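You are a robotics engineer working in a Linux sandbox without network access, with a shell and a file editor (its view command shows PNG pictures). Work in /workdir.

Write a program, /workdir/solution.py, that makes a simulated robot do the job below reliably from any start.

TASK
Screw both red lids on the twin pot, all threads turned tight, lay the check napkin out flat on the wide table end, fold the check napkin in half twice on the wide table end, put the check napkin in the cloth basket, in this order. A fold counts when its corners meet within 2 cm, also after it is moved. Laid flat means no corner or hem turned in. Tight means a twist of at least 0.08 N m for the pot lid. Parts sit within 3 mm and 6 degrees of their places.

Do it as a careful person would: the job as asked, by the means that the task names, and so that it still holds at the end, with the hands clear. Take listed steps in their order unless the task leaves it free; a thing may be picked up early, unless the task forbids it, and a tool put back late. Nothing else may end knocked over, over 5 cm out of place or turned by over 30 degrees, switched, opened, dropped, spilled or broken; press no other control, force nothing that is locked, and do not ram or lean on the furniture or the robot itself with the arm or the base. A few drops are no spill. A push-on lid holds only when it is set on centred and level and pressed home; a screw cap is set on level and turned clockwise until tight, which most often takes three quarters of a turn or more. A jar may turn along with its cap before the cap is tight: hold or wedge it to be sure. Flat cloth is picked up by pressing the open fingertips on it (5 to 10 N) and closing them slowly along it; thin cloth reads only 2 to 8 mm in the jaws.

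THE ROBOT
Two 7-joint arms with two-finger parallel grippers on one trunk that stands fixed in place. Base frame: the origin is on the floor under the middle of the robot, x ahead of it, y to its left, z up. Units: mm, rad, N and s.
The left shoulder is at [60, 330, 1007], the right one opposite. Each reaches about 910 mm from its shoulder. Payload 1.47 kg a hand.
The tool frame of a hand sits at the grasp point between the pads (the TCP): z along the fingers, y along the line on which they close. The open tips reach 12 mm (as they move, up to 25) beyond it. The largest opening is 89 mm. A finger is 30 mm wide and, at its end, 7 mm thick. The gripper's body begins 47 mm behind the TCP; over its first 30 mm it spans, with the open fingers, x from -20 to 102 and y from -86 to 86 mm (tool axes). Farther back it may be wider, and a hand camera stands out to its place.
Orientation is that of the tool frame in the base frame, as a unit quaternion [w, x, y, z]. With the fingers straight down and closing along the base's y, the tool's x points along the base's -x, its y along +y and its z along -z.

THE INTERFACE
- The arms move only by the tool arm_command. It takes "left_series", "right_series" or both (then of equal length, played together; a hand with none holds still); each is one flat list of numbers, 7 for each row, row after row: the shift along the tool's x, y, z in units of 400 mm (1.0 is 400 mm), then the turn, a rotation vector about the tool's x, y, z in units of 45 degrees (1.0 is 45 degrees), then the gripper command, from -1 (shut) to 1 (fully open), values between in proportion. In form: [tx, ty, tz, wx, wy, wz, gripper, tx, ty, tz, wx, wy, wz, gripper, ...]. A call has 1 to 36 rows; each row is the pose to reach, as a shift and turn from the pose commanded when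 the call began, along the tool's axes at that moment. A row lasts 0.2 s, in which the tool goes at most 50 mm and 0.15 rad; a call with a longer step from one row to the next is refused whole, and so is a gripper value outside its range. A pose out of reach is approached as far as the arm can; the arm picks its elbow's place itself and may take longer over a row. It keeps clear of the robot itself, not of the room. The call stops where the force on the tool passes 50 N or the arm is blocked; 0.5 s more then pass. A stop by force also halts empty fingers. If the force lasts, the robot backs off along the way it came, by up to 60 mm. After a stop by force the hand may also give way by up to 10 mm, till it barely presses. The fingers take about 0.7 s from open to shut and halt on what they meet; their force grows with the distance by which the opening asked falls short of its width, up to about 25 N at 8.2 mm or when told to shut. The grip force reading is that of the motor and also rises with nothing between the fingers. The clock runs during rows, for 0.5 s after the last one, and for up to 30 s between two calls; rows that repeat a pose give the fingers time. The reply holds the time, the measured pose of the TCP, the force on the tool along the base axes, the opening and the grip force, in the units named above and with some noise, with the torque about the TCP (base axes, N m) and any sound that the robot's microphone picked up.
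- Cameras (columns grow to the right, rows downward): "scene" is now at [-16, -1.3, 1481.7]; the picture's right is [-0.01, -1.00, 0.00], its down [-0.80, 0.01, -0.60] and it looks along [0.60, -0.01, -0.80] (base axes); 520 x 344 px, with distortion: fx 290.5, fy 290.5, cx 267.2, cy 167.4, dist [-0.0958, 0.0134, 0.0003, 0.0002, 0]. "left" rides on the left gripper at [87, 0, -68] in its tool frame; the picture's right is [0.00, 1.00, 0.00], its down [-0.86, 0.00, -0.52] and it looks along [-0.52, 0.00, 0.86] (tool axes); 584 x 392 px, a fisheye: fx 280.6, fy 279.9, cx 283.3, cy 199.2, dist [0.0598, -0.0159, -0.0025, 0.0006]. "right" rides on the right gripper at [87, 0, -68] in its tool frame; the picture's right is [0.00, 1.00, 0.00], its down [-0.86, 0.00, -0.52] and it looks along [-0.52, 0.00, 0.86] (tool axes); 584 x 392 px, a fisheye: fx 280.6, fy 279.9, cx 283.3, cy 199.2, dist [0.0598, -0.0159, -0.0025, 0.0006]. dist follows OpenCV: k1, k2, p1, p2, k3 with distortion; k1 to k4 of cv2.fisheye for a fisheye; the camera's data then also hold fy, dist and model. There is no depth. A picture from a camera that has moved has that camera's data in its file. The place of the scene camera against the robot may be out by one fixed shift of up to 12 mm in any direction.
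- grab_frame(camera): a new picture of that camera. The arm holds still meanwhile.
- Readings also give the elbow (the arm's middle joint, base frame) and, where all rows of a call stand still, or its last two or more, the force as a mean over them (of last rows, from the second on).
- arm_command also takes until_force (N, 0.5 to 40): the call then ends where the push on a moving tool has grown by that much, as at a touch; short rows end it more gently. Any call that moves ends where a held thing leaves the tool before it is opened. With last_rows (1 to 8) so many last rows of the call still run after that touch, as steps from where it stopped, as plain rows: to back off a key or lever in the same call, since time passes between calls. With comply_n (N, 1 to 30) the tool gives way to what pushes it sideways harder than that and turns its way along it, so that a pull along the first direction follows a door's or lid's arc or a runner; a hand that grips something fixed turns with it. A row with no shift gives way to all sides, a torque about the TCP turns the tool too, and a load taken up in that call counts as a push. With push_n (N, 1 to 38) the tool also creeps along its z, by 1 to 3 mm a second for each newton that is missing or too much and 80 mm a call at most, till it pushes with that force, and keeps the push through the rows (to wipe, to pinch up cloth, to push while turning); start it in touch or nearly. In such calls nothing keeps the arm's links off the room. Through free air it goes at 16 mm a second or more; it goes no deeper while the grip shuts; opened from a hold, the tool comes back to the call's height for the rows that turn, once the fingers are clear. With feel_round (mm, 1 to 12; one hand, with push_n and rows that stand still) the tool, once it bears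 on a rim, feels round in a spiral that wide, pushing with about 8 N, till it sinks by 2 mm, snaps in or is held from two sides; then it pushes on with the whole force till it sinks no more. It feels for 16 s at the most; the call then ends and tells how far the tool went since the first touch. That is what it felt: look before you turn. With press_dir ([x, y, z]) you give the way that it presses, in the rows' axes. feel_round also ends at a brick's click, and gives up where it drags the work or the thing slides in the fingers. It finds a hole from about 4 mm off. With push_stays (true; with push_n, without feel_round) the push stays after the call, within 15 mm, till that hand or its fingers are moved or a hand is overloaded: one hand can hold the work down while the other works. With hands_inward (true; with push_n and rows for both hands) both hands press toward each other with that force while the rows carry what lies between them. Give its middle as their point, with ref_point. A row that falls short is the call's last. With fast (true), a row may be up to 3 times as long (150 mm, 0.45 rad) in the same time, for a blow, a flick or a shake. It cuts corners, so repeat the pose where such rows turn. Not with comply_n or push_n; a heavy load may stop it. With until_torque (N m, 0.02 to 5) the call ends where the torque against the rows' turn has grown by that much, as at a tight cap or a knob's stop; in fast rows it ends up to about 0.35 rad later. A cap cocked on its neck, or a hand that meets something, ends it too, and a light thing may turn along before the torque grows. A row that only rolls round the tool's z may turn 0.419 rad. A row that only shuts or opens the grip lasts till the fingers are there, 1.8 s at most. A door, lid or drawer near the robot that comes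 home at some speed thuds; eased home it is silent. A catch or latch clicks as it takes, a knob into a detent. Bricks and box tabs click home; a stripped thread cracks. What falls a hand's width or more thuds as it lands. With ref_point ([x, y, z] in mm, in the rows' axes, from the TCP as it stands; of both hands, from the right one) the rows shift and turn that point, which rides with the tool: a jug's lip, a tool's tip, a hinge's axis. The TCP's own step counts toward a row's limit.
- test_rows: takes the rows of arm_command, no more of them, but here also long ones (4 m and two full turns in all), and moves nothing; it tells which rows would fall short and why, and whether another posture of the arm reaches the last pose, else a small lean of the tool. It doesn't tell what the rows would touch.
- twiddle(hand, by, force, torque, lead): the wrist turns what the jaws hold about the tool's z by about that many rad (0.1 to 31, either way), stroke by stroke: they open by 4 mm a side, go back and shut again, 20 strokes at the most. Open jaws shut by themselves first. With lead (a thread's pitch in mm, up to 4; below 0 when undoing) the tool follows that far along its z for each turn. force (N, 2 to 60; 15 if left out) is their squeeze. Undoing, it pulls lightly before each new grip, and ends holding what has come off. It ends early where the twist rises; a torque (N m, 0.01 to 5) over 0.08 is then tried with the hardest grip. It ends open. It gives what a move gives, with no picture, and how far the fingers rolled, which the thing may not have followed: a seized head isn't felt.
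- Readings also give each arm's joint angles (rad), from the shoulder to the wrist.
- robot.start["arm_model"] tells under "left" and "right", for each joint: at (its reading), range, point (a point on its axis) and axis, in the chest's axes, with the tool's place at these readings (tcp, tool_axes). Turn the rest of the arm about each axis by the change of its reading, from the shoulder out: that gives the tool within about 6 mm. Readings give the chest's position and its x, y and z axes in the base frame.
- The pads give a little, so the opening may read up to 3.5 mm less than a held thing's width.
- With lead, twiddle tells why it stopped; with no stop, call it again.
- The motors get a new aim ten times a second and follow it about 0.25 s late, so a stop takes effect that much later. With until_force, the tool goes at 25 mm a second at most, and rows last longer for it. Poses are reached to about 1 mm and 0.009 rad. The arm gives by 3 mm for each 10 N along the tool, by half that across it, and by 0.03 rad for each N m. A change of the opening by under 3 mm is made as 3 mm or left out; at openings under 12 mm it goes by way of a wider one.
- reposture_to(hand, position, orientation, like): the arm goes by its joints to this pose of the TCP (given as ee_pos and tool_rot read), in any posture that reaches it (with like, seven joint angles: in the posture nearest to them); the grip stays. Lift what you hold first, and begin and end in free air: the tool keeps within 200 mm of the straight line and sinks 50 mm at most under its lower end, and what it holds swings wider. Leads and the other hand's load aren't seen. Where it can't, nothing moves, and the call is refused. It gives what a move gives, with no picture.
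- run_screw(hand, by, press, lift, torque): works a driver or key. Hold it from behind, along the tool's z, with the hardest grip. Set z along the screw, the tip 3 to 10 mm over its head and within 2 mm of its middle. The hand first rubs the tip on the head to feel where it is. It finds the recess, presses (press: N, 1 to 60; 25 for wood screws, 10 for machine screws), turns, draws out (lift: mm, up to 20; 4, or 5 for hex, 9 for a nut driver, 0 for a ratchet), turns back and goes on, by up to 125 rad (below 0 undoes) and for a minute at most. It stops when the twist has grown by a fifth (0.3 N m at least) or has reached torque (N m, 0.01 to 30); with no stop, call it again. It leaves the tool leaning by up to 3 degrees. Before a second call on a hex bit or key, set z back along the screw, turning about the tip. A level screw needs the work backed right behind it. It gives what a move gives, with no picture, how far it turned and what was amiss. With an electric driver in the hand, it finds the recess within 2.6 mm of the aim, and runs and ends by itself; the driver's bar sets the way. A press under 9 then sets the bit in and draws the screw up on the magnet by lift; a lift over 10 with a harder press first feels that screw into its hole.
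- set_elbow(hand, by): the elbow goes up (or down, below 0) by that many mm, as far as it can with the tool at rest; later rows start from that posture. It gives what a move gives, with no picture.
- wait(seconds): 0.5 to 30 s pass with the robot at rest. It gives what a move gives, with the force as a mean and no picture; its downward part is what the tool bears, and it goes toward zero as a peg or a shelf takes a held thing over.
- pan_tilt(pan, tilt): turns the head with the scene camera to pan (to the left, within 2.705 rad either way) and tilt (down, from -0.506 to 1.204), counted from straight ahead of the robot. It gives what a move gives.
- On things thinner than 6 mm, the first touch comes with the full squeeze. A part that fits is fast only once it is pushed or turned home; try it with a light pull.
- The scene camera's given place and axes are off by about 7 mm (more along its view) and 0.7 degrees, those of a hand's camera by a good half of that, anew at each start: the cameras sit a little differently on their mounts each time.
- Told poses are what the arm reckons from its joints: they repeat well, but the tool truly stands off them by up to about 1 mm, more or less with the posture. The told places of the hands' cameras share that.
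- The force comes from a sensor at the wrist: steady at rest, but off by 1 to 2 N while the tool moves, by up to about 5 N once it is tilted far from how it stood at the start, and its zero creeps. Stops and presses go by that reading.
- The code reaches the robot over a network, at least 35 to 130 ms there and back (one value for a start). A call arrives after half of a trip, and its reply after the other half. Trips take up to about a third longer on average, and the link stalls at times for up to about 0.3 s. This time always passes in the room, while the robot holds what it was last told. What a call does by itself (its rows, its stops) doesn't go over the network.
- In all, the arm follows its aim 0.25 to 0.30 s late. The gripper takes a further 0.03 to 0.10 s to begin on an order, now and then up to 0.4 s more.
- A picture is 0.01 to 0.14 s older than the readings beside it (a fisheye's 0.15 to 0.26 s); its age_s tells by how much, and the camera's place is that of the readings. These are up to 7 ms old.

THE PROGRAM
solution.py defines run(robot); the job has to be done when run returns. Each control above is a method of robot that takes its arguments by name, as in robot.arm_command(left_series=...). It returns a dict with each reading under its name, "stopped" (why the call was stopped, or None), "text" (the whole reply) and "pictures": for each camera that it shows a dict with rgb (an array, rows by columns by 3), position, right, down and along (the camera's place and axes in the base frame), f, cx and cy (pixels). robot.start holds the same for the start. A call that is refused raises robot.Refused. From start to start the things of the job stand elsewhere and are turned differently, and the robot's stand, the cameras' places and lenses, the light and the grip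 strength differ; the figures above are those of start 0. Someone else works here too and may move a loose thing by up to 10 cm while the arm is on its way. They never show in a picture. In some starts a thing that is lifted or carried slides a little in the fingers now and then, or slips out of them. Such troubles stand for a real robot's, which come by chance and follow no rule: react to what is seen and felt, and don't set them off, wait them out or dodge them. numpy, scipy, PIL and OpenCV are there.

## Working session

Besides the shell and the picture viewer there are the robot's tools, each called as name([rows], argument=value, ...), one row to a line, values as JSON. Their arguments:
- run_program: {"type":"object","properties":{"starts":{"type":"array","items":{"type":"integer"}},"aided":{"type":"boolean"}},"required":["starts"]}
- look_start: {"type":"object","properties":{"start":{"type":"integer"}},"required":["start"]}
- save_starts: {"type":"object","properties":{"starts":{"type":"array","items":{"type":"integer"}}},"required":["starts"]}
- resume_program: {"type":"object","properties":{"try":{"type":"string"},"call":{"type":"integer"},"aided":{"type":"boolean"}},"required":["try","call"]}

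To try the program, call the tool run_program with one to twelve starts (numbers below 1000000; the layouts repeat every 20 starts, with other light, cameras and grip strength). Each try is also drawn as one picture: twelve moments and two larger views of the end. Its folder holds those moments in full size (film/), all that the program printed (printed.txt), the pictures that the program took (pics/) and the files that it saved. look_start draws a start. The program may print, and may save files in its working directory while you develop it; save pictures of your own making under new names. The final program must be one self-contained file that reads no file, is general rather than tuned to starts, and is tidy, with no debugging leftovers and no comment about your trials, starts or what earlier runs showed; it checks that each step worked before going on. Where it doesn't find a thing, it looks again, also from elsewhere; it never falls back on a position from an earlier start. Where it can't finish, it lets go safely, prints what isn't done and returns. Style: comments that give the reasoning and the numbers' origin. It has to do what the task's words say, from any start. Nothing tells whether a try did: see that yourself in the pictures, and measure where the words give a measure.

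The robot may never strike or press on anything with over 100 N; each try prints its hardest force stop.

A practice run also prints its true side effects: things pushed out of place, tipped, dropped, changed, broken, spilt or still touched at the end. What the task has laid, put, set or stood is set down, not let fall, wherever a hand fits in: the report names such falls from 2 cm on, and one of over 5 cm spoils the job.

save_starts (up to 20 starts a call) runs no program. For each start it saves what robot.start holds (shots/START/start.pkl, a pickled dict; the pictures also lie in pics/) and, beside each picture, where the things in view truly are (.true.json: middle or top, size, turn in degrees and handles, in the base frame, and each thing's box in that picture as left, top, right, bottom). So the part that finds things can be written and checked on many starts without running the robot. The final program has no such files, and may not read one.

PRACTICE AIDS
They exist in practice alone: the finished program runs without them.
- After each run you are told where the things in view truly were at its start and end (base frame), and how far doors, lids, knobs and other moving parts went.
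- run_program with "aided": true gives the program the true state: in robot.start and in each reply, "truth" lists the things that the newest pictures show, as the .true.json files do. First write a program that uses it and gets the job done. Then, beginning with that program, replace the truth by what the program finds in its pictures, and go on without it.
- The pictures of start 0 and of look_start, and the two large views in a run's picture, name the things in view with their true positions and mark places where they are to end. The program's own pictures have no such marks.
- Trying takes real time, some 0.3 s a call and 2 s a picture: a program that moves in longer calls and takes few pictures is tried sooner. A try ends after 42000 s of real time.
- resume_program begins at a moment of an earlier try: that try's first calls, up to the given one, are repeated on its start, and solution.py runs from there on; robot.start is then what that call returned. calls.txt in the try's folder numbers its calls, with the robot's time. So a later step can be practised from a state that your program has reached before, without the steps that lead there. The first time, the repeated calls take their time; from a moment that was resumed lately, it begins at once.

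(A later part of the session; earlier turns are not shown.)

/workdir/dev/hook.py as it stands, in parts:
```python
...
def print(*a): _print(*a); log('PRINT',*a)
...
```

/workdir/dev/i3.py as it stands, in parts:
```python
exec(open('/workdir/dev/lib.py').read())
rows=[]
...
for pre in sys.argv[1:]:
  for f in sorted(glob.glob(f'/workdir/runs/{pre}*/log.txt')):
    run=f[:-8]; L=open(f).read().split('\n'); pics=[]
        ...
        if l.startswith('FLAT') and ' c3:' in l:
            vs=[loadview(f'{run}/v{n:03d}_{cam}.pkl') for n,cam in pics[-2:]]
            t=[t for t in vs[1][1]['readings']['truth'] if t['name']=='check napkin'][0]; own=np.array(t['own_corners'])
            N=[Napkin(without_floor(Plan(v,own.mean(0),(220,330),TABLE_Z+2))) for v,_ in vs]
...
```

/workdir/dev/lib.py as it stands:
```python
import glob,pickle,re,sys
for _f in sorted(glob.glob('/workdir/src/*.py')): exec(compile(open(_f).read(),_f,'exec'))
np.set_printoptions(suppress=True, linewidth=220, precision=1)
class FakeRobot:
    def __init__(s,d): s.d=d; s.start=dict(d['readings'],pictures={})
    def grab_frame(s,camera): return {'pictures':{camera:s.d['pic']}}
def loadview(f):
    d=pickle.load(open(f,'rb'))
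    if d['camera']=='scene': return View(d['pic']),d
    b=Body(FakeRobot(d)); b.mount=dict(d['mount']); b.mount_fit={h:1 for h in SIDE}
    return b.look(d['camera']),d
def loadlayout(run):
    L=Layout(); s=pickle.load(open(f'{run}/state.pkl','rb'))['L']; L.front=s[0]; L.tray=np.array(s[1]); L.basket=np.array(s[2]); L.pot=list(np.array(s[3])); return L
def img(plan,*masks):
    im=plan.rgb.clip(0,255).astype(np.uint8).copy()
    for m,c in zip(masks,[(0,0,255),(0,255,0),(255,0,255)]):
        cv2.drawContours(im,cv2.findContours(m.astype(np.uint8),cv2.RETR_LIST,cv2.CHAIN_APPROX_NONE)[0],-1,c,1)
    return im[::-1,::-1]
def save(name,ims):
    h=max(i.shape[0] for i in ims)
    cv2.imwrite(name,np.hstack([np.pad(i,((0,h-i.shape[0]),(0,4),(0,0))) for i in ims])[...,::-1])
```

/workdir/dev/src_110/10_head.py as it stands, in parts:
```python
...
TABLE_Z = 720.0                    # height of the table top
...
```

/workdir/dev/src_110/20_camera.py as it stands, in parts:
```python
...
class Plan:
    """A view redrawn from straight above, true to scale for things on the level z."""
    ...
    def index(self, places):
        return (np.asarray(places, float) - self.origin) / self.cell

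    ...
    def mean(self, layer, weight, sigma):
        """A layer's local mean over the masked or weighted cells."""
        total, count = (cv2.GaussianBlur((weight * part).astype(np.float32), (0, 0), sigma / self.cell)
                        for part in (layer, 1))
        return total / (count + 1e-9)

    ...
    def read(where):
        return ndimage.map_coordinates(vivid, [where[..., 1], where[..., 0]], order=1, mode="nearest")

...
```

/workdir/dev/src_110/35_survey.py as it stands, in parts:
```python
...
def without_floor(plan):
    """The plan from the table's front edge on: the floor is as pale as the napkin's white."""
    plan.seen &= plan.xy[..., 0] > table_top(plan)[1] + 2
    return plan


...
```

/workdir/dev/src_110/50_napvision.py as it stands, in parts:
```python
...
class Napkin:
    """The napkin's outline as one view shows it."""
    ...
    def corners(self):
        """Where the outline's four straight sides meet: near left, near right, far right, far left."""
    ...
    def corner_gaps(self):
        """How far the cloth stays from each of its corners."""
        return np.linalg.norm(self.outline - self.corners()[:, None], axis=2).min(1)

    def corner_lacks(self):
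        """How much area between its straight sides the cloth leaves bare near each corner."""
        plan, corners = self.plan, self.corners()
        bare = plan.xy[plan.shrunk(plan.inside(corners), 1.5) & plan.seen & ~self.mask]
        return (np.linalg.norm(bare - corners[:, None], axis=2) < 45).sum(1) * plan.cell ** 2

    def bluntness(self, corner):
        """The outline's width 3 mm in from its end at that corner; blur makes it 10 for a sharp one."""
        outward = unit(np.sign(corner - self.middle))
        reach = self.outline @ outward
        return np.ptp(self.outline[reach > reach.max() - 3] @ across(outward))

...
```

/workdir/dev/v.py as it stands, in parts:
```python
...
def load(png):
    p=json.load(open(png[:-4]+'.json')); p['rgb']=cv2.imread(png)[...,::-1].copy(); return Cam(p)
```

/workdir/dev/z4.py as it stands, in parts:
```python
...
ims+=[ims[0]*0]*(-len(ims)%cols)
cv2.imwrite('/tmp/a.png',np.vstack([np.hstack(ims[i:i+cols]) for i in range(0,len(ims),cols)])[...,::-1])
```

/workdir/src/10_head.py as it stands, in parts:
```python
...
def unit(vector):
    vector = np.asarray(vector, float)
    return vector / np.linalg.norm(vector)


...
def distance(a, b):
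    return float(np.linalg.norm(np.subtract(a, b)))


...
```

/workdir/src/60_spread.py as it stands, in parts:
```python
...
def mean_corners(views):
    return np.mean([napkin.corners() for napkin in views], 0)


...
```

```bash
cd /workdir && cat src/10_head.py src/20_camera.py src/70_fold.py src/80_basket.py src/90_main.py
```

```text
"""Screw the lids on the twin pot, then spread, fold and put away the check napkin.

Lengths are mm, angles degrees unless named otherwise; places are in the base frame.
"""
from contextlib import suppress
from copy import copy
from dataclasses import dataclass, replace
from itertools import chain, combinations, product, repeat

import cv2
import numpy as np
from scipy import ndimage
from scipy.optimize import least_squares
from scipy.spatial.transform import Rotation

# Sizes of the furniture and the things, as measured. Their places are always looked for.
TABLE_Z = 720.0                    # height of the table top
TABLE_DEPTH = 360.0                # of the wide table end, front to back
TRAY_FLOOR, TRAY_HEIGHT = 4.0, 12.0
LID_RADIUS, LID_HEIGHT = 29.0, 14.0
RIM_RADIUS = 24.4                  # middle of the thin rim of a pot's neck
RIM_Z = TABLE_Z + TRAY_FLOOR + 70.0
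NECK_SPACING = 82.0
BASKET_SIZE, BASKET_HEIGHT, BASKET_FLOOR = np.array([260.0, 200.0]), 35.0, 4.0
LONG, SHORT = 410.0, 273.0         # the napkin's hems
CHECK = 30.3                       # its pattern's period
MIDDLE_OFF_WHITE = 6.1             # from the middle of a white stripe to the napkin's
DIAGONAL = float(np.hypot(LONG, SHORT))

# The robot.
SIDE = {"left": 1, "right": -1}    # sign of y on that hand's side
OTHER = {"left": "right", "right": "left"}
OPEN = 89.0
TIP = 25.0                         # shut fingertips lie this far past the TCP
FINGER_WIDTH, FINGER_THICKNESS = 30.0, 7.0


class Setback(Exception):
    """A step did not work; the caller looks again and retries."""


def unit(vector):
    vector = np.asarray(vector, float)
    return vector / np.linalg.norm(vector)


def heading(angle):
    """Level unit vector(s) at that angle from the base's x."""
    angle = np.radians(angle)
    return np.stack([np.cos(angle), np.sin(angle)], -1)


def bearing(vector):
    return float(np.degrees(np.arctan2(vector[1], vector[0])))


def across(vector):
    """The level vector a quarter turn to the left."""
    return np.array([-vector[1], vector[0]])


def distance(a, b):
    return float(np.linalg.norm(np.subtract(a, b)))


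def above(place, height):
    """The point that high over the table top."""
    return np.array([place[0], place[1], TABLE_Z + height])


# ---------------------------------------------------------------- cameras

# A hand camera's nominal mount in the tool frame: its place, and its right, down and along.
MOUNT_PLACE = np.array([87.0, 0.0, -68.0])
MOUNT_PITCH = 31.2
MOUNT_AXES = Rotation.from_euler("y", -MOUNT_PITCH, degrees=True).apply([[0, 1, 0], [-1, 0, 0], [0, 0, 1]])


class View:
    """A picture with its lens and the camera's place."""

    def __init__(self, picture, place=None, axes=None):
        self.rgb = picture["rgb"]
        self.place = np.array(picture["position"] if place is None else place, float)
        self.axes = np.array([picture[k] for k in ("right", "down", "along")] if axes is None else axes, float)
        self.focal = np.array([picture["f"], picture.get("fy", picture["f"])])
        self.centre = np.array([picture["cx"], picture["cy"]])
        self.dist = np.array(picture["dist"], float)
        self.fisheye = picture["model"] == "fisheye"
        self.cast = np.zeros(2)    # what light and camera add to a plan's redness and blueness
        # Pixels that show the room. The fisheye goes dark 310 px from its centre.
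        rows, columns = np.indices(self.rgb.shape[:2])
        self.clear = (np.hypot(columns - self.centre[0], rows - self.centre[1]) < 310).astype(np.uint8)

    def project(self, points):
        x, y, z = np.moveaxis((np.asarray(points, float) - self.place) @ self.axes.T, -1, 0)
        k = self.dist
        if self.fisheye:
            radius = np.hypot(x, y) + 1e-9
            angle = np.arctan2(radius, z)
            scale = angle * np.polyval([k[3], k[2], k[1], k[0], 1], angle ** 2) / radius
            u, v = x * scale, y * scale
        else:
            x, y = x / np.maximum(z, 1e-3), y / np.maximum(z, 1e-3)
            r2 = x * x + y * y
            scale = np.polyval([k[4], k[1], k[0], 1], r2)
            u = x * scale + 2 * k[2] * x * y + k[3] * (r2 + 2 * x * x)
            v = y * scale + 2 * k[3] * x * y + k[2] * (r2 + 2 * y * y)
        return np.stack([u, v], -1) * self.focal + self.centre

    def sample(self, points):
        """Colours at a 2-D array of points, and whether each of them is in sight."""
        pixels = np.clip(self.project(points), -1e4, 1e4).astype(np.float32)
        rgb = cv2.remap(self.rgb.astype(np.float32), pixels, None, cv2.INTER_LINEAR)
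        return rgb, cv2.remap(self.clear, pixels, None, cv2.INTER_NEAREST) > 0

    def onto(self, points, z):
        """Where the sight lines through these points meet the level z."""
        rays = np.asarray(points, float) - self.place
        return (self.place + rays * (z - self.place[2]) / rays[..., 2:])[..., :2]

    def turned(self, axes):
        """The same view in other axes, given as rows."""
        view = copy(self)
        view.place, view.axes = axes @ self.place, self.axes @ axes.T
        return view


def wall_axes(toward):
    """Up, left and back: in these axes a sheet that hangs across that direction lies level."""
    return np.array([[0, 0, 1], [*across(toward), 0], [*-toward, 0]])


class Plan:
    """A view redrawn from straight above, true to scale for things on the level z."""

    def __init__(self, view, centre, half, z=TABLE_Z + 2, cell=1.0):
        self.view, self.z, self.cell = view, z, cell
        half = np.broadcast_to(half, 2)
        self.origin = np.asarray(centre[:2], float) - half
        self.xy = self.origin + cell * np.moveaxis(np.indices((2 * half / cell).astype(int) + 1), 0, -1)
        self.rgb, self.seen = view.sample(np.dstack([self.xy, np.full(self.xy.shape[:2], z)]))
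        # Log ratios to green depend little on light and shade. (redness, blueness): table (1.0, 0.1),
        # tray (-0.7, -0.4), basket (0.2, -0.4), napkin from white (0, -0.1) to yellow (0.15, -0.9).
        # The 4 tames dark noise.
        logs = np.log(cv2.GaussianBlur(self.rgb, (0, 0), 0.8) + 4)
        self.redness, self.blueness = (logs[..., channel] - logs[..., 1] - cast for channel, cast in zip((0, 2), view.cast))

    def index(self, places):
        return (np.asarray(places, float) - self.origin) / self.cell

    def at(self, layer, places):
        """A layer's values at these places; zero off the plan."""
        return ndimage.map_coordinates(layer.astype(np.float32), np.moveaxis(self.index(places), -1, 0), order=1)

    def inside(self, polygon):
        """Mask of the convex hull of these places."""
        mask = np.zeros(self.seen.shape, np.uint8)
        hull = cv2.convexHull(np.round(self.index(polygon)[:, ::-1]).astype(np.int32))
        return cv2.fillConvexPoly(mask, hull, 1) > 0

    def disc(self, diameter):
        size = 2 * int(diameter / self.cell / 2) + 1
        return cv2.getStructuringElement(cv2.MORPH_ELLIPSE, (size, size))

    def opened(self, mask, diameter):
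        return cv2.morphologyEx(mask.astype(np.uint8), cv2.MORPH_OPEN, self.disc(diameter)) > 0

    def closed(self, mask, diameter):
        return cv2.morphologyEx(mask.astype(np.uint8), cv2.MORPH_CLOSE, self.disc(diameter)) > 0

    def grown(self, mask, by):
        return cv2.dilate(mask.astype(np.uint8), self.disc(2 * by)) > 0

    def shrunk(self, mask, by):
        return ~self.grown(~mask, by)

    def mean(self, layer, weight, sigma):
        """A layer's local mean over the masked or weighted cells."""
        total, count = (cv2.GaussianBlur((weight * part).astype(np.float32), (0, 0), sigma / self.cell)
                        for part in (layer, 1))
        return total / (count + 1e-9)

    def area(self, mask):
        return float(mask.sum()) * self.cell ** 2


def best_patch(mask, weight=None):
    """The connected part of a mask that holds the most weight (or area)."""
    labels, count = ndimage.label(mask)
    if not count:
        return mask
    return labels == 1 + np.argmax(ndimage.sum(mask if weight is None else weight, labels, range(1, count + 1)))


def mounted_view(picture, error):
    """A hand camera's view in the tool frame; error is its mount's shift (mm) and turn (rad)."""
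    return View(picture, MOUNT_PLACE + error[:3], Rotation.from_rotvec(error[3:]).apply(MOUNT_AXES))


def finger_outline(opening):
    """Points on the open fingers' silhouette, the edges' directions and a point inside (tool frame).

    The four edges of a finger: its end, the end and the rear side of its pad, and its back."""
    face = opening / 2 + 1.3       # the pad's rounded border lies this far behind its face
    edges = [((15, face + 2, 11), (15, face + 5, 11), 4),
             ((12, face + 0.25, 12), (-10, face + 0.25, 12), 10),
             ((-15, face - 0.15, 8), (-15, face - 0.15, -14), 10),
             ((15, face + 7.5, 10), (15, face + 7.5, -1), 7)]
    rows = [np.array([point, unit(np.subtract(end, start)), (0, face + 2, 0)]) * [1, side, 1]
            for side in (1, -1) for start, end, count in edges for point in np.linspace(start, end, count)]
    return np.moveaxis(np.array(rows), 1, 0)


def find_finger_edges(picture, opening, error, search):
    """Where the fingers' outline shows in a picture: pixels, outward normals and which are good."""
    view = mounted_view(picture, error)
    points, directions, inner = finger_outline(opening)
    pixels = view.project(points)
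    normals = (view.project(points + directions) - pixels)[:, ::-1] * [1, -1]
    normals /= np.linalg.norm(normals, axis=1, keepdims=True)
    normals *= np.sign(((pixels - view.project(inner)) * normals).sum(1))[:, None]
    # The fingers are dark and grey; everything behind them is brighter or more colourful.
    rgb = view.rgb.astype(np.float32)
    vivid = ndimage.gaussian_filter(np.sqrt(2 * rgb.max(2) - rgb.min(2)), 0.7)

    def read(where):
        return ndimage.map_coordinates(vivid, [where[..., 1], where[..., 0]], order=1, mode="nearest")

    shifts = np.moveaxis(np.indices((2 * search + 1,) * 2) - search, 0, -1).reshape(-1, 1, 2)
    for finger in (points[:, 1] > 0, points[:, 1] < 0):
        tried, out = pixels[finger] + shifts, normals[finger]
        score = np.clip(read(tried + 1.5 * out) - read(tried - 1.5 * out), -1, 2)
        score -= 0.15 * np.clip(read(tried - 3 * out) - 8, 0, 9)
        pixels[finger] = tried[score.sum(1).argmax()]
    offsets = np.arange(-3, 3.01, 0.1)
    lines = pixels[:, None] + offsets[:, None] * normals[:, None]
    rise = read(lines + 0.8 * normals[:, None]) ** 2 - read(lines - 0.8 * normals[:, None]) ** 2
    best = rise.argmax(1)
    good = (rise.max(1) > 12) & (best > 0) & (best < len(offsets) - 1)
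    return lines[np.arange(len(best)), best], normals, good


def colour_cast(view, opening):
    """A picture's cast, from the grey pads of the open fingers (view in the tool frame).

    Dark greys overstate it by half, which the 15 offsets; in plain light they have (0, -0.06)."""
    pads = [[(x, side * opening / 2, z) for x in range(-10, 11) for z in range(-20, 7)] for side in (1, -1)]
    logs = np.log(view.sample(pads)[0].mean((0, 1)) + 15)
    return logs[[0, 2]] - logs[1] - [0.0, -0.06]


def mount_error(picture, opening):
    """How a hand camera really sits, from its own open fingers, and what share of their outline fits.

    Mounts are off by some 4 mm and 0.4 degrees (the weak priors), too much for a lid on its neck."""
    error, points = np.zeros(6), finger_outline(opening)[0]
    for search in (24, 0):
        pixels, normals, good = find_finger_edges(picture, opening, error, search)

        def misfit(guess):
            gaps = ((mounted_view(picture, guess).project(points) - pixels) * normals).sum(1)
            return np.concatenate([good * gaps, guess[:3] / 4, guess[3:] / 0.005])

        error = least_squares(misfit, error, loss="cauchy", f_scale=0.5 + search / 8,
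                              x_scale=[1, 1, 1, 0.005, 0.005, 0.005]).x
    return error, np.mean(good & (np.abs(misfit(error)[:len(good)]) < 0.7))


# ---------------------------------------------------------------- folding

# A pinch raises a crest. Pinched at both ends of its middle line and lifted, the napkin hangs
# doubled with its corners level, and drawn out along the table it lies folded.

DRAG = 60.0          # a lay is this much longer than what hangs
# The second fold's pinches lie this far in from the hems and from the first crest, which leaves
# 106 mm between the hands. Their bodies clear each other if the near one leans 10 degrees more.
FAR_IN, NEAR_IN = 12.0, 20.0
FAR_LEAN, NEAR_LEAN = 14.0, 24.0
TWO_PLY = 2.05       # the jaws read up to this on a pleat of one layer, and up to 4.6 on one of two


def measure(body, near, floor=0.0):
    """The corners of the folded napkin near that place, seen from as nearly overhead as can be."""
    return mean_corners(two_views(body, near, 380, 16, floor))


def lean_needed(*poses):
    """How far ahead hands must lean to reach all of these poses, each a dict by hand."""
    for extra in range(0, 60, 2):
        if all(within_reach(hand, leant(pose, extra)) for pair in poses for hand, pose in pair.items()):
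            return extra
    return np.inf


def leant(pose, extra):
    return replace(pose, lean=np.add(pose.lean, extra * AHEAD))


def in_step(poses):
    """The poses, all leant ahead as far as the farthest needs, so that the hands keep their distance."""
    extra = lean_needed(poses)
    if extra == np.inf:
        raise Setback("out of the arms' reach")
    return {hand: leant(pose, extra) for hand, pose in poses.items()}


def follow(body, legs, **how):
    legs = [in_step(leg) for leg in legs]
    body.move({hand: [leg[hand] for leg in legs] for hand in legs[0]}, **how)


def carry(body, grips, stations, **how):
    """Take the hands from their grips through stations of (level shift, height, further lean)."""
    follow(body, [{hand: Pose(above(pose.tip[:2] + shift, height), pose.yaw, np.add(pose.lean, lean))
                   for hand, pose in grips.items()} for shift, height, lean in stations], **how)
    check_held(body, *grips)


def press_crest(body, hands, floor, onward):
    """Let go of the standing crest, and press it over onward with the shut fingers.

    While it stands the layers go round a bend, which leaves each 5 mm shorter than the one above."""
    body.grip(hands, 15)
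    poses = {hand: body.pose(hand) for hand in hands}
    follow(body, [{hand: pose.shifted(pose.rotation.apply([0, 0, -26])) for hand, pose in poses.items()}], step=9)
    for ahead, height, step in ((-14, 30, 9), (14, 3, 6), (14, 80, 25)):
        follow(body, [{hand: Pose(above(pose.tip[:2] + ahead * onward, floor + height), pose.yaw, pose.lean)
                       for hand, pose in poses.items()}], step=step)


def lay_doubled(body, grips, length, start, direction, lean):
    """Lift the crest till the halves of that length of cloth hang, shift it by start and lay it out that way."""
    depth, raised = (length - PINCH) / 2, max(pose.tip[2] for pose in grips.values()) - TABLE_Z
    carry(body, grips, [(0, raised + depth + 28, 0), (start, raised + depth + 24, 0)], step=25, rest=2)
    # Hems that land steeply buckle and tuck under, so they graze the table at 1 in 2 and bend back.
    # In the end they slide, which draws all layers taut.
    carry(body, grips, [(start + share * (depth + DRAG) * direction, raised + height, -share ** 2 * lean * direction)
                        for share, height in ((0.22, depth - 10), (0.43, depth - 42), (0.85, depth / 5), (1, 6 + lean / 5))],
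          step=16)
    press_crest(body, grips, raised, direction)


def fold_lengthwise(body, layout, corners):
    """Fold the flat napkin into a strip that lies along the table's front edge."""
    near_left, near_right, far_right, far_left = corners
    ends = {"left": (near_left + far_left) / 2, "right": (near_right + far_right) / 2}
    along = lengthwise(corners)
    grips = {hand: pinch_pose(layout, hand, end - 22 * SIDE[hand] * along, across(along))
             for hand, end in ends.items()}
    pinch(body, grips)
    start = (layout.front + NEAR_HEM + SHORT / 2 + DRAG - corners[:, 0].mean()) * AHEAD
    lay_doubled(body, grips, SHORT, start, across(along), 15)


def plan_crosswise(layout, hems, crest, along):
    """The grips for the second fold and the y at which its lay starts, with the least lean that reaches.

    The hands stand one behind the other, their cameras turned outward. The near one leans out of
    the far one's way; the arms aren't mirror images, so the left one has to lean more."""
    def grips(far, extra, shift=0.0, height=0.0):
        rows = ((far, hems - FAR_IN * outward, 0, FAR_LEAN + extra),
                (OTHER[far], crest + NEAR_IN * outward, 180 * SIDE[far], NEAR_LEAN + extra + 7 * (far == "right")))
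        return {hand: Pose(above(place + shift * LEFTWARD, height + FINGER_WIDTH / 2 * np.sin(np.radians(tilt))),
                           jaw_yaw(along, 180) + turn, tilt * outward, PINCH) for hand, place, turn, tilt in rows}

    # The lay is 250 long, the crest falls 25 onward, and fingers that take it need 45 to the basket.
    outward, middle, options = -across(along), layout.spot(0)[1], []
    for far in SIDE:
        for start in np.arange(middle + layout.gap / 2 - 320, middle - layout.gap / 2 + 15, -10):
            extra = lean_needed(*(grips(far, 0, y - hems[1], height)
                                  for y, height in ((hems[1], 215), (start, 215), (start + 250, 6))))
            # Among equals, the arms stay farthest apart where the lay is centred a little to the far hand's side.
            options.append((extra + 10 * (far == "right") + abs(start + 125 - 75 * SIDE[far]) / 100, far, extra, start))
    _, far, extra, start = min(options, default=(0, "", np.inf, 0))
    if extra > 20:
        raise Setback("no room or reach for the second fold")
    return grips(far, extra), start


def fold_crosswise(body, layout, corners):
    """Fold the strip in half.

    A light, flat pinch takes the upper layer alone. The leaning fingers bear on their heels,
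    and pressed hard these drive the lower layer too."""
    near_left, near_right, far_right, far_left = corners
    along, hems, crest = lengthwise(corners), (far_left + far_right) / 2, (near_left + near_right) / 2
    grips, start = plan_crosswise(layout, hems, crest, along)
    body.move({hand: [leaning(hand, pose.shifted([0, 150 * SIDE[hand], 130]))] for hand, pose in grips.items()})
    for hand in SIDE:
        body.straighten(hand, 0.2)    # or the forearms may meet
    body.move({hand: [leaning(hand, pose.shifted([0, 0, height])) for height in (100, 45)] for hand, pose in grips.items()}, rest=2)
    # Each degree by which the grips' line is askew parts the corners by 6 mm, so each hand
    # centres itself on the checks under it.
    for (hand, pose), outward, depth in zip(grips.items(), (-across(along), across(along)), (FAR_IN, NEAR_IN)):
        strip, place = Napkin(Plan(body.look(hand), pose.tip, 90)), pose.tip[:2]
        grips[hand] = pose.shifted([*strip.to_middle(place, along) * along + (strip.to_edge(place, outward) - depth) * outward, 0])
    pinch(body, grips, force=16)
    if body.opening(next(iter(grips))) <= TWO_PLY:
        raise Setback("the far hand holds the upper layer only")
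    lay_doubled(body, grips, LONG, (start - hems[1]) * LEFTWARD, along, 0)
    part_hands(body, *SIDE)


# A fold's outline is as much too large as its layers lie askew. With the corners met, the round
# crests make it this large:
STRIP_WIDTH, PACKET_LENGTH = SHORT / 2 + 2, LONG / 2 + 6


def strip_error(corners):
    """How far apart the corners lie after the first fold, whose crest is the near side."""
    near, right, far, left = side_lengths(corners)
    return float(np.hypot(2 * (max(left, right) - STRIP_WIDTH), far - near - 6))


def packet_error(corners):
    """How far apart the corners lie after the second fold, whose crest is the left side."""
    near, right, far, left = side_lengths(corners)
    return float(np.hypot(2 * (far - PACKET_LENGTH), 1.4 * (right - STRIP_WIDTH)))


# ---------------------------------------------------------------- the basket

BASKET_WALL = 7.0    # from the outside of the basket's rim to the inside of its flared wall, half way up
NOSE = 24.0          # opening for the bite on a folded napkin's crest


def find_basket(body, layout):
    """The basket's middle and its long axis, pointing left, from its rim seen from above."""
    guess = layout.basket.mean(0)
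    view = body.look_at("left", above(guess, BASKET_HEIGHT), 330, lean=15, alone=True)
    plan = without_floor(Plan(view, guess, (190, 280), TABLE_Z + BASKET_HEIGHT))
    tan = best_patch(plan.opened(ndimage.binary_fill_holes(basket_cells(plan)), 40))
    if plan.area(tan) < 0.8 * BASKET_SIZE.prod():
        raise Setback("the basket is not in full view")
    box = cv2.boxPoints(cv2.minAreaRect(plan.xy[tan].astype(np.float32))).astype(float)
    axis = unit(max(box[1] - box[0], box[2] - box[1], key=np.linalg.norm))
    return box.mean(0), axis * np.sign(axis[1])


def shove(body, hand, wall, by, height):
    """Push the wall at that place by so much along y, with two fingers side by side so that it turns square."""
    onward = np.sign(by) * LEFTWARD
    touching = wall - FINGER_WIDTH / 2 * onward
    touch_down(body, {hand: leaning(hand, Pose(above(touching - 25 * onward, height - 6), 270, opening=50))})
    pose = body.pose(hand)
    body.go(hand, replace(pose, tip=np.array([*touching + by * LEFTWARD, pose.tip[2]])), step=6)
    body.go(hand, *(leaning(hand, body.pose(hand).shifted([*-10 * onward, rise])) for rise in (0, 90)), step=25)


def make_room(body, layout):
    """Move the basket and the tray apart if the gap is too narrow for the napkin and the fingers at its hems.

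    Each may end 50 mm out of place, and the pot may have crept 11 on its tray already."""
    lacking = LONG + 70 - layout.gap
    if lacking > 8:
        middle, _ = find_basket(body, layout)
        shove(body, "left", middle + (BASKET_SIZE[0] / 2 - BASKET_WALL) * LEFTWARD, min(lacking, 38), 16)
        body.park("left")
    if lacking > 38 + 8:
        edge = np.array([(layout.tray[:, 0].min() + layout.tray[:, 0].max()) / 2, layout.tray[:, 1].max()])
        shove(body, "right", edge, -min(lacking - 38, 28), 4)


def take_crest(body, layout, corners):
    """Pinch the very nose of the second crest; a wider bite would draw the top layer along.

    The hand gives way to the hind finger as it closes. A bite that misses shifts nothing."""
    onward, crest = lengthwise(corners), corners[[0, 3]].mean(0)
    for past in (1, -3, -7):    # where the leading pad comes down, counted from the outline
        grip = pinch_pose(layout, "left", crest + (past - NOSE / 2) * onward, onward, NOSE, yaw=180)
        touch_down(body, {"left": grip.shifted([0, 0, 4])})
        pose = body.pose("left")
        with suppress(Setback):
            body.go("left", pose, replace(pose.shifted([*-NOSE / 4 * onward, 0]), opening=0), rows=6, push_n=2)
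            body.go("left", body.pose("left").shifted([*12 * onward, 14]), rows=3)
            check_held(body, "left")
            return body.pose("left")
        body.grip(["left"], NOSE)
    raise Setback("the folded napkin's crest can't be taken")


def put_in_basket(body, layout, corners):
    """Draw the folded napkin by its crest over the rim into the basket, and return the basket's middle.

    Kept low, the layers lie on each other all the way; hanging free, they would slip apart."""
    middle, axis = find_basket(body, layout)
    grip = take_crest(body, layout, corners)
    # The path runs a little near the robot, which keeps the four loose corners off the far wall.
    wall = middle - (BASKET_SIZE[0] / 2 - 4) * axis + 8 * across(axis) - grip.tip[:2]
    carry(body, {"left": Pose(grip.tip, jaw_yaw(axis, 180))},
          [(wall + travel * axis, height, 0) for travel, height in ((-30, 50), (90, 50), (185, 30), (219, 12))],
          step=16, rest=2)
    body.grip(["left"], 20)
    body.go("left", leaning("left", body.pose("left").shifted([0, 0, 70]), AHEAD), step=15)
    return middle


# ---------------------------------------------------------------- the job

ROUNDS = 6
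# The task allows 20 mm between the corners; the rest is for what the pictures don't tell.
STRIP_LIMIT, PACKET_LIMIT = 15.0, 13.0


def find_layout(body):
    """The table as the head sees it, else as a hand does. The head ends looking at the table."""
    layout = Layout()
    body.park(*SIDE)
    body.robot.pan_tilt(pan=0.0, tilt=0.92)
    for camera in ("scene", *SIDE):
        with suppress(Setback):
            view = (View(body.picture(camera)) if camera == "scene"
                    else body.look_at(camera, above((600, 0), 0), 480, lean=24, alone=True))
            layout.survey(view, (620, 0), (380, 850))
            return layout
    raise Setback("the table with the tray and the basket is not in view")


def require(what, error, limit):
    if error > limit:
        raise Setback(f"{what} the corners lie some {error:.0f} mm apart")


def stow_napkin(body, layout, slack):
    """One round from spreading to the basket, with every result measured."""
    fold_lengthwise(body, layout, spread(body, layout))
    strip = measure(body, layout.spot(NEAR_HEM + SHORT / 4))
    require("after the first fold", strip_error(strip), STRIP_LIMIT + slack)
    fold_crosswise(body, layout, strip)
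    packet = measure(body, layout.spot(NEAR_HEM + SHORT / 4, 70))
    require("after the second fold", packet_error(packet), PACKET_LIMIT + slack)
    packet = measure(body, put_in_basket(body, layout, packet), BASKET_FLOOR + 2)
    if min(depth_in(layout.basket, corner) for corner in packet) < -5:
        raise Setback("the napkin doesn't lie inside the basket")
    require("in the basket", packet_error(packet), PACKET_LIMIT + 3 + slack)


def do_napkin(body, layout):
    overview(body, layout)
    make_room(body, layout)
    for done in range(ROUNDS):
        try:
            # Each round is a little less strict, since a near miss is likelier to count than not.
            return stow_napkin(body, layout, slack=1.5 * done)
        except Setback as setback:
            recover(body, layout, setback)
    raise Setback("no round came out right")


def run(robot):
    body, undone = Body(robot), ["screwing the lids on", "folding the napkin into the basket"]
    try:
        layout = find_layout(body)
        for step in (screw_lids, do_napkin):
            step(body, layout)
            undone.pop(0)
        print("done")
    except Setback as setback:
        print(f"not done: {'; '.join(undone)} ({setback})")
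    with suppress(Setback):
        body.park(*SIDE)
```

```bash
cd /workdir && cat > dev/i6.py <<'EOF'
exec(open('/workdir/dev/lib.py').read())
rows=[]
for run,k in [('115_start247',3),('115_start235',0)]:
    run='runs/'+run; L=open(run+'/log.txt').read().split('\n'); pics=[]; ims=[]
    for l in L:
        if ' pic ' in l: pics.append((int(l.split()[0][1:]),l.split()[2]))
        if l.startswith('FLAT') and ' c3:' in l:
            vs=[loadview(f'{run}/v{n:03d}_{cam}.pkl') for n,cam in pics[-2:]]
            t=[t for t in vs[1][1]['readings']['truth'] if t['name']=='check napkin'][0]; own=np.array(t['own_corners'])
            print(own)
            for v,_ in vs:
                n=Napkin(without_floor(Plan(v,own.mean(0),(220,330),TABLE_Z+2)))
                c=n.corners()
                p=Plan(v,c[k],(45,45),TABLE_Z+2,0.3)
                im=np.ascontiguousarray(img(p))
                def px(q): 
                    i=p.index(q); return (int(im.shape[1]-1-i[1]),int(im.shape[0]-1-i[0]))
                for q in n.outline:
                    if distance(q,c[k])<60: cv2.circle(im,px(q),1,(0,0,255),-1)
                for j in (k-1,(k+1)%4): cv2.line(im,px(c[k]),px(c[j]),(0,255,0),1)
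                ims.append(im)
    rows.append(np.hstack(ims[:6]))
w=max(r.shape[1] for r in rows)
cv2.imwrite('/tmp/a.png',np.vstack([np.pad(r,((0,4),(0,w-r.shape[1]),(0,0))) for r in rows])[...,::-1])
EOF
python3 dev/i6.py; (time python3 dev/i3.py 10 11) 2>&1 | tail -5; python3 -c "
import numpy as np
a=np.load('/tmp/i3.npy'); print(a.shape)"
```

```text
[[ 505.  237.  721.]
 [ 499. -170.  721.]
 [ 771. -179.  721.]
 [ 763.  220.  721.]]
[[ 508.  241.  721.]
 [ 500. -173.  721.]
 [ 774. -179.  721.]
 [ 769.  223.  721.]]
[[ 510.  240.  721.]
 [ 500. -174.  721.]
 [ 774. -177.  721.]
 [ 770.  226.  721.]]
[[ 728.  240.  726.]
 [ 726. -174.  721.]
 [ 453. -162.  721.]
 [ 462.  225.  730.]]
[[ 731.  246.  725.]
 [ 727. -169.  721.]
 [ 454. -165.  721.]
 [ 466.  228.  728.]]
[[ 453.  245.  721.]
 [ 450. -162.  721.]
 [ 725. -172.  721.]
 [ 725.  236.  732.]]
[[ 455.  247.  721.]
 [ 449. -165.  721.]
 [ 725. -171.  721.]
 [ 731.  244.  724.]]

real	0m37.632s
user	0m36.691s
sys	0m1.327s
(724, 12)
```

View /tmp/a.png

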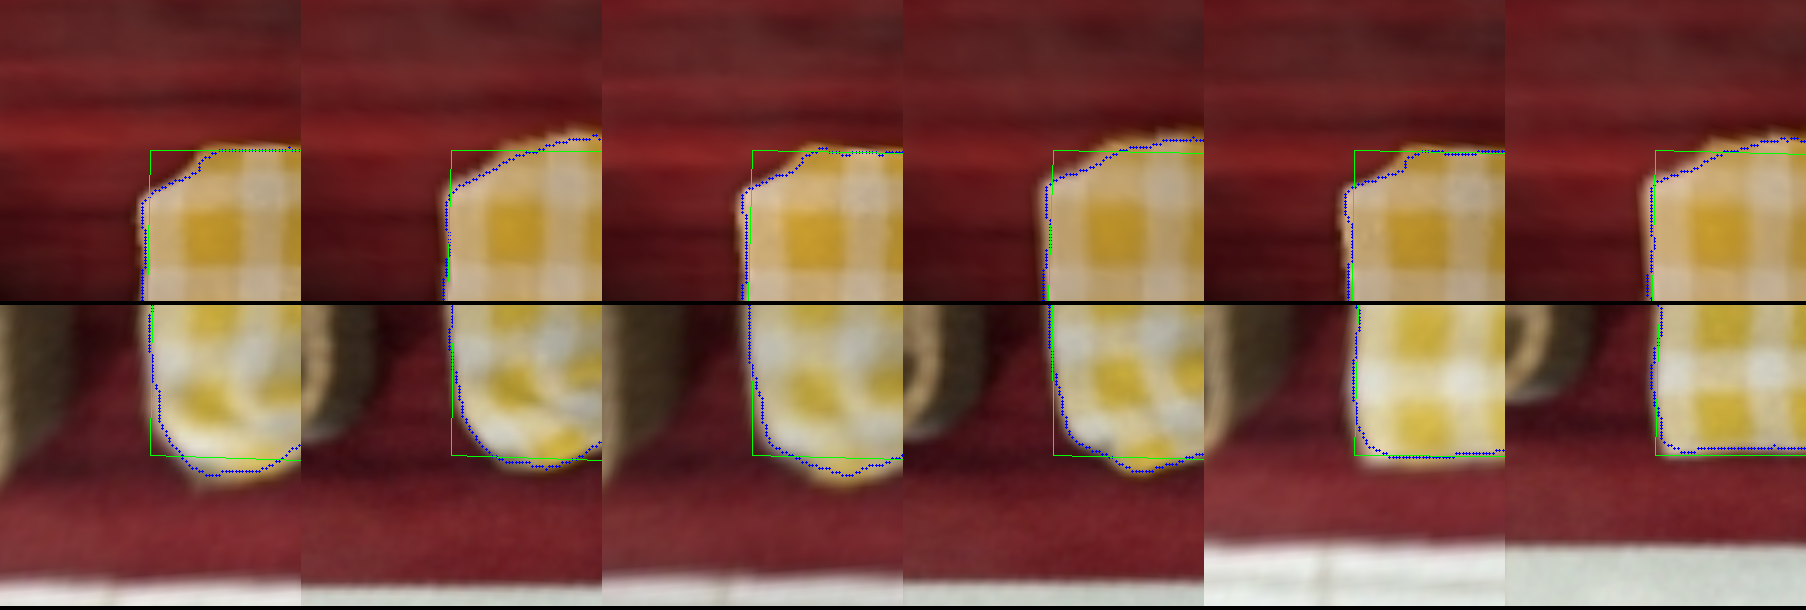

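```bash
cd /workdir && cat > dev/i7.py <<'EOF'
exec(open('/workdir/dev/lib.py').read())
rows=[]
for pre in sys.argv[1:]:
  for f in sorted(glob.glob(f'/workdir/runs/{pre}*/log.txt')):
    run=f[:-8]; L=open(f).read().split('\n'); pics=[]
    for l in L:
        if ' pic ' in l: pics.append((int(l.split()[0][1:]),l.split()[2]))
        if l.startswith('FLAT') and ' c3:' in l:
          try:
            vs=[loadview(f'{run}/v{n:03d}_{cam}.pkl') for n,cam in pics[-2:]]
          except FileNotFoundError: continue
          else:
            t=[t for t in vs[1][1]['readings']['truth'] if t['name']=='check napkin'][0]; own=np.array(t['own_corners'])
            N=[Napkin(without_floor(Plan(v,own.mean(0),(220,330),TABLE_Z+2))) for v,_ in vs]
            C=[n.corners() for n in N]; G=[n.corner_gaps() for n in N]; K=[n.corner_lacks() for n in N]; cm=mean_corners(N)
            for k,(c,i,z) in enumerate(re.findall(r'c(\d):in(-?\d+)z(-?\d+)',l)):
                r=[]
                for j in ((0,1) if k<2 else (1,0)):
                    r+=[N[j].bluntness(cm[k]),G[j][k],K[j][k]]
                rows.append([int(run.split('/')[-1][:3]),int(run.split('start')[1].split('_')[0]),pics[-1][0],k,int(c),int(i),int(z),*r])
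np.save('/tmp/i7.npy',rows)
EOF
python3 dev/i7.py 10 11; python3 - <<'EOF'
import numpy as np
np.set_printoptions(suppress=True,linewidth=200,precision=1)
a=np.load('/tmp/i7.npy'); print(a.shape)
flat=a[(a[:,5]<=4)&(a[:,6]<=3)]
print('flat',len(flat))
for j,n in enumerate('fb fg fl ob og ol'.split()):
    print(n,np.percentile(flat[:,7+j],[50,90,97,99,100]))
print('mean gap',np.percentile((flat[:,8]+flat[:,11])/2,[50,90,97,99,100]))
t=a[a[:,5]>=6]; t=t[np.argsort(-t[:,5])]
for r in t: print(r, 'DET' if r[7]>22 or r[10]>22 or r[12]>170 else '---')
EOF
```

```text
(724, 13)
flat 451
fb [12.7 17.  18.4 21.2 25.5]
fg [ 3.2  6.   7.4  8.1 10.8]
fl [ 10.   78.  111.5 138.  264. ]
ob [11.3 15.6 17.  18.4 24. ]
og [ 3.3  6.   7.3  8.2 10.1]
ol [ 12.   95.  139.5 175.5 229. ]
mean gap [ 3.3  6.   7.2  7.6 10.4]
[115.  238.  222.    3.    3.   18.    1.   28.3  11.4 102.   32.5  11.5 116. ] DET
[115.  238.  213.    3.    3.   18.    1.   26.9  12.1 154.   29.7  11.7 109. ] DET
[115.  237.  140.    3.    3.   17.    1.   25.5  12.8 177.   26.9  14.5 248. ] DET
[109.  207.  215.    0.    3.   17.   30.   43.8  19.1 518.   19.8   9.5 271. ] DET
[115.  247.  226.    3.    3.   16.    1.   11.3   8.4  79.   14.1  10.2 110. ] ---
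[115.  247.  235.    3.    3.   16.    1.   12.7   9.  105.   11.3   9.9 103. ] ---
[108.  191.  102.    0.    3.   16.   10.   19.8   5.6  27.   24.    8.6  51. ] DET
[104.  175.    4.    3.    3.   15.    1.   26.9  11.4 216.   24.   14.4 368. ] DET
[112.  227.   22.    3.    3.   15.    1.   28.3  10.2  69.   25.5  11.   89. ] DET
[115.  237.  164.    3.    3.   15.    1.   29.7  12.5 131.   29.7  13.2 151. ] DET
[115.  247.  212.    3.    3.   15.    1.   17.   10.8 130.   15.6  11.6 129. ] ---
[115.  238.  199.    3.    3.   15.    1.   25.5  10.8 109.   31.1  11.1  93. ] DET
[115.  237.  155.    3.    3.   14.    1.   28.3  11.7 117.   26.9  12.5 105. ] DET
[109.  207.  230.    0.    3.   14.    9.   24.    6.1  42.   31.1   8.9  66. ] DET
[112.  227.   35.    3.    3.   14.    1.   22.6   7.1  45.   26.9   8.9  51. ] DET
[114.  227.   31.    3.    3.   14.    1.   26.9   8.   57.   26.9   9.4  63. ] DET
[108.  193.   81.    3.    3.   13.   20.   14.1   5.7  46.   14.1  13.8 239. ] DET
[115.  238.  259.    0.    3.   13.    9.   19.8   8.9  97.   22.6  10.7 144. ] DET
[108.  187.  116.    1.    1.   13.   19.   12.7   5.3 179.   12.7  12.7 444. ] DET
[108.  193.   72.    3.    3.   13.   20.   11.3   6.1  68.   12.7  13.4 215. ] DET
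[114.  227.   40.    3.    3.   13.    1.   28.3   6.7  35.   26.9   8.6  58. ] DET
[114.  227.    8.    3.    3.   13.    1.   25.5   9.5  66.   25.5  11.5 112. ] DET
[112.  227.    8.    3.    3.   12.    1.   25.5   9.5  84.   26.9  11.8  89. ] DET
[108.  188.   53.    3.    3.   12.    1.   26.9   8.1 107.   26.9  10.9 190. ] DET
[115.  235.  175.    0.    3.   12.    8.   17.    6.5  57.   17.    7.9  73. ] ---
[114.  227.   22.    3.    3.   12.    1.   26.9   6.6  30.   25.5   8.2  39. ] DET
[108.  185.   60.    3.    3.   11.    1.   24.7   8.8 205.   22.6  13.2 340. ] DET
[115.  235.  161.    0.    3.   11.   10.   22.6   7.   75.   21.2   8.8 118. ] DET
[109.  207.  137.    3.    3.   10.    4.   14.1   9.1 140.   12.7   9.8 260. ] DET
[109.  207.  128.    3.    3.   10.    4.   14.1   7.5 120.   11.3   9.5 267. ] DET
[115.  233.  123.    3.    3.   10.    1.   25.5   8.3 165.   22.6  13.  293. ] DET
[109.  198.  123.    3.    3.    9.    1.   25.5   8.3 110.   24.   11.8 256. ] DET
[115.  243.  114.    3.    3.    9.    1.   26.9   6.7  27.   26.9   8.8  90. ] DET
[109.  199.  418.    2.    3.    9.    1.    9.9   4.5  77.   11.3   9.6 174. ] DET
[109.  199.  418.    0.    1.    9.    1.   12.7   4.6  23.   12.7   4.9  18. ] ---
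[108.  189.   55.    3.    3.    9.    1.   25.5   7.4  89.   25.5  11.4 213. ] DET
[109.  201.  149.    3.    3.    9.    1.   28.3   7.   34.   26.9   7.7  55. ] DET
[108.  187.  106.    1.    1.    8.   15.   11.3   2.7  89.    9.9  10.5 398. ] DET
[108.  186.  192.    1.    1.    8.   13.   12.7   6.3 167.   12.7   8.1 256. ] DET
[108.  187.  168.    1.    1.    8.   17.   10.6   2.7  51.   11.3   8.5 248. ] DET
[115.  238.  199.    0.    0.    8.    1.   14.1   9.1 102.    9.9   7.4  81. ] ---
[115.  237.  200.    0.    3.    8.    9.   17.    4.9  21.   22.6   7.3  48. ] DET
[115.  232.  131.    3.    3.    8.    1.   25.5   9.5 190.   22.6  12.4 305. ] DET
[109.  199.  141.    3.    3.    8.    1.   25.5   6.7 105.   25.5  10.2 223. ] DET
[100.  177.   14.    3.    3.    7.    3.   14.1   8.1 134.   12.7   9.2 171. ] DET
[108.  184.  276.    3.    3.    7.    2.   18.4  10.6 300.   15.6  14.2 416. ] DET
[106.  182.   13.    0.    0.    7.    1.   14.1   5.   27.   11.3   3.4  16. ] ---
[109.  209.  116.    3.    3.    7.    1.   26.9   6.4  77.   25.5  10.4 214. ] DET
[109.  207.  114.    3.    3.    7.    1.   26.9   7.1  33.   24.    8.6 123. ] DET
[109.  199.  432.    0.    1.    7.    1.   12.7   4.5  33.   11.3   4.6  27. ] ---
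[108.  187.   79.    1.    1.    7.   16.    9.9   0.6 118.   12.7   8.5 308. ] DET
[115.  241.  150.    0.    3.    7.   10.   19.8   4.9  15.   21.2   6.4  30. ] ---
[108.  186.  201.    1.    1.    6.   13.   12.7   4.3  47.   11.3   6.6 205. ] DET
[107.  182.    4.    0.    0.    6.    1.   14.1   5.3  30.   12.    3.9  11. ] ---
[101.  177.    4.    3.    3.    6.    1.   26.9   5.9  56.   25.5   8.5 162. ] DET
[108.  187.  106.    3.    3.    6.    1.   24.    6.5  68.   21.2   7.7  64. ] DET
[108.  195.   97.    2.    2.    6.    1.   13.4   2.6  65.   14.1   8.3 134. ] ---
[109.  196.  230.    2.    2.    6.    1.   12.7  10.1 238.   12.7  10.  276. ] DET
[108.  187.   79.    3.    3.    6.    1.   25.5   6.6  39.   25.5   7.9  62. ] DET
[105.  182.    4.    0.    0.    6.    1.   14.1   5.3  20.   11.3   3.7  11. ] ---
[107.  182.    4.    3.    3.    6.    1.   24.    5.5  22.   24.    8.3  78. ] DET
[107.  182.   13.    0.    0.    6.    1.   14.1   6.5  35.   12.7   5.1  32. ] ---
[106.  182.    4.    3.    3.    6.    1.   24.    6.2  26.   22.6   8.2  94. ] DET
[102.  177.    4.    3.    3.    6.    1.   25.5   6.   71.   25.5   7.7 159. ] DET
[115.  234.  132.    3.    3.    6.    1.   25.5   6.8  33.   22.6   8.7 101. ] DET
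[114.  227.   76.    0.    3.    6.    9.   12.7   4.   18.   15.6   7.1  66. ] ---
[109.  211.  162.    0.    0.    6.    1.   11.3   6.9  97.   11.3   6.5  75. ] ---
[109.  211.  153.    0.    0.    6.    1.   14.1   7.6  86.   12.7   7.4  87. ] ---
[109.  202.  157.    3.    3.    6.    1.   26.9   7.3  39.   24.   10.4  80. ] DET
[109.  211.  139.    0.    0.    6.    1.   12.7   8.3 120.   12.7   7.5  91. ] ---
[105.  182.    4.    3.    3.    6.    1.   24.    5.3  21.   22.6   8.2  90. ] DET
[106.  182.    4.    0.    0.    6.    1.   14.1   5.5  20.   12.7   3.6  10. ] ---
[100.  177.    4.    3.    3.    6.    1.   28.3   6.1  69.   25.5   8.3 168. ] DET
[115.  239.  115.    3.    3.    6.    1.   26.9   6.7  25.   24.    7.9  62. ] DET
[115.  243.  114.    0.    0.    6.    8.   11.3   2.6   4.   11.3   5.   31. ] ---
```

```bash
cd /workdir && cat > dev/i8.py <<'EOF'
exec(open('/workdir/dev/lib.py').read())
rows=[]
for pre in sys.argv[1:]:
  for f in sorted(glob.glob(f'/workdir/runs/{pre}*/log.txt')):
    run=f[:-8]; L=open(f).read().split('\n'); pics=[]
    for l in L:
        if ' pic ' in l: pics.append((int(l.split()[0][1:]),l.split()[2]))
        if l.startswith('FLAT') and ' c3:' in l:
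          try:
            vs=[loadview(f'{run}/v{n:03d}_{cam}.pkl') for n,cam in pics[-2:]]
          except FileNotFoundError: continue
          else:
            t=[t for t in vs[1][1]['readings']['truth'] if t['name']=='check napkin'][0]; own=np.array(t['own_corners'])
            N=[Napkin(without_floor(Plan(v,own.mean(0),(220,330),TABLE_Z+2))) for v,_ in vs]
            C=[n.corners() for n in N]; cm=mean_corners(N)
            for k,(c,i,z) in enumerate(re.findall(r'c(\d):in(-?\d+)z(-?\d+)',l)):
                o=[]; ims=[]
                for j in ((0,1) if k<2 else (1,0)):
                    A=np.array([unit(C[j][k-1]-C[j][k]),unit(C[j][(k+1)%4]-C[j][k])])
                    if k%2==0: A=A[::-1]   # first axis: along the long hem
                    p=np.linalg.solve(A.T,(N[j].outline-C[j][k]).T).T
                    o.append(p[(p<110).all(1)])
                    ims.append(np.ascontiguousarray(img(Plan(vs[j][0],C[j][k],(45,45),TABLE_Z+2,0.6))))
                rows.append(dict(id=(int(run.split('/')[-1][:3]),int(run.split('start')[1].split('_')[0]),pics[-1][0],k,int(c)),i=int(i),z=int(z),o=o,ims=ims))
pickle.dump(rows,open('/tmp/i8.pkl','wb'))
EOF
python3 dev/i8.py 10 11; cat > /tmp/x.py <<'EOF'
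import numpy as np,pickle
np.set_printoptions(suppress=True,linewidth=200,precision=1)
R=pickle.load(open('/tmp/i8.pkl','rb'))
def gap(p,lo=None,hi=None):
    c=np.zeros(2)
    if lo:
        a=p[(p[:,0]>lo)&(p[:,0]<hi)&(p[:,1]<p[:,0])]; b=p[(p[:,1]>lo)&(p[:,1]<hi)&(p[:,0]<p[:,1])]
        c=np.array([np.median(b[:,0]),np.median(a[:,1])])
    d=np.linalg.norm(p-c,axis=1).min()
    return d
for lo,hi in ((None,None),(20,40),(25,50),(20,60),(30,70)):
    G=np.array([[gap(p,lo,hi) for p in r['o']] for r in R]); I=np.array([r['i'] for r in R]); Z=np.array([r['z'] for r in R])
    flat=(I<=4)&(Z<=3); tuck=(I>=11)&(Z<=3)
    for nm,g in (('f',G[:,0]),('o',G[:,1]),('mean',G.mean(1)),('min',G.min(1))):
        print(lo,hi,nm,'flat',np.percentile(g[flat],[50,90,97,99,100]),'tuck',np.sort(g[tuck])[:8])
EOF
python3 /tmp/x.py
```

```text
None None f flat [ 3.2  6.   7.3  7.8 10.5] tuck [6.6 6.7 7.  7.9 8.2 8.4 8.9 9. ]
None None o flat [3.3 6.  7.2 8.2 9.9] tuck [ 8.1  8.6  8.8  9.4  9.9 10.2 10.9 11. ]
None None mean flat [ 3.2  6.   7.1  7.5 10.2] tuck [ 7.4  7.7  7.9  8.7  9.3  9.4  9.6 10.3]
None None min flat [2.8 5.5 6.7 7.4 9.9] tuck [6.6 6.7 7.  7.9 8.2 8.4 8.9 9. ]
20 40 f flat [3.9 6.4 7.7 8.3 9.7] tuck [7.  7.2 8.2 8.5 8.8 9.1 9.4 9.7]
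20 40 o flat [3.6 5.3 6.3 7.  8.5] tuck [ 8.2  8.5  8.8  9.1  9.2  9.3  9.8 10. ]
20 40 mean flat [3.7 5.7 6.7 7.5 8.5] tuck [8.1 8.2 8.4 8.5 9.  9.4 9.5 9.7]
20 40 min flat [3.3 5.1 6.1 6.8 7.4] tuck [7.  7.2 8.2 8.2 8.5 8.8 9.1 9.1]
25 50 f flat [3.8 6.4 7.3 8.2 9.4] tuck [4.9 7.2 7.7 7.7 8.1 8.9 9.1 9.3]
25 50 o flat [3.5 5.3 6.7 7.1 8.7] tuck [ 8.2  8.5  8.6  8.6  9.   9.6 10.  10.4]
25 50 mean flat [3.7 5.5 6.8 7.6 8.4] tuck [6.7 8.1 8.2 8.2 8.2 9.2 9.8 9.9]
25 50 min flat [3.1 5.  6.6 7.  7.4] tuck [4.9 7.2 7.7 7.7 8.1 8.9 9.1 9.3]
20 60 f flat [3.8 6.1 7.4 8.1 9.5] tuck [5.5 7.4 7.5 7.5 8.  8.7 8.8 9.2]
20 60 o flat [3.4 5.4 6.7 7.4 8.6] tuck [ 8.2  8.7  8.7  9.   9.6  9.7 10.1 10.3]
20 60 mean flat [3.6 5.7 6.9 7.7 8.2] tuck [ 7.2  7.8  8.1  8.1  8.8  9.2  9.8 10.1]
20 60 min flat [3.1 5.  6.3 7.1 7.7] tuck [5.5 7.4 7.5 7.5 8.  8.7 8.8 9.2]
30 70 f flat [3.5 6.  7.  7.9 8.8] tuck [6.  7.5 7.6 7.7 8.4 8.8 9.  9.4]
30 70 o flat [3.3 5.5 7.  7.6 8.5] tuck [ 8.3  8.8  8.9  9.7  9.8 10.1 10.4 10.5]
30 70 mean flat [3.4 5.5 6.9 7.5 8.2] tuck [ 7.9  8.   8.2  8.2  9.3  9.8 10.1 10.2]
30 70 min flat [3.  4.9 6.6 7.1 7.7] tuck [6.  7.5 7.6 7.7 8.4 8.8 9.  9.4]
```

```bash
cd /workdir && cat > /tmp/x.py <<'EOF'
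import numpy as np,pickle,cv2
R=pickle.load(open('/tmp/i8.pkl','rb'))
A=np.load('/tmp/i7.npy')
ims=[]
for r,a in zip(R,A):
    if (a[11]>7.6) and not (a[7]>22 or a[10]>22 or a[12]>170):
        im=np.hstack(r['ims']).copy()
        cv2.putText(im,f"{r['id']}",(2,12),0,0.4,(255,255,255),1)
        cv2.putText(im,f"in{r['i']} z{r['z']} g{a[8]:.1f} {a[11]:.1f} l{a[12]:.0f}",(2,145),0,0.45,(0,255,255),1)
        ims.append(np.pad(im,((0,4),(0,4),(0,0))))
print(len(ims))
while len(ims)%5: ims.append(ims[0]*0)
cv2.imwrite('/tmp/a.png',np.vstack([np.hstack(ims[i:i+5]) for i in range(0,len(ims),5)])[...,::-1])
EOF
python3 /tmp/x.py
```

```text
10
```

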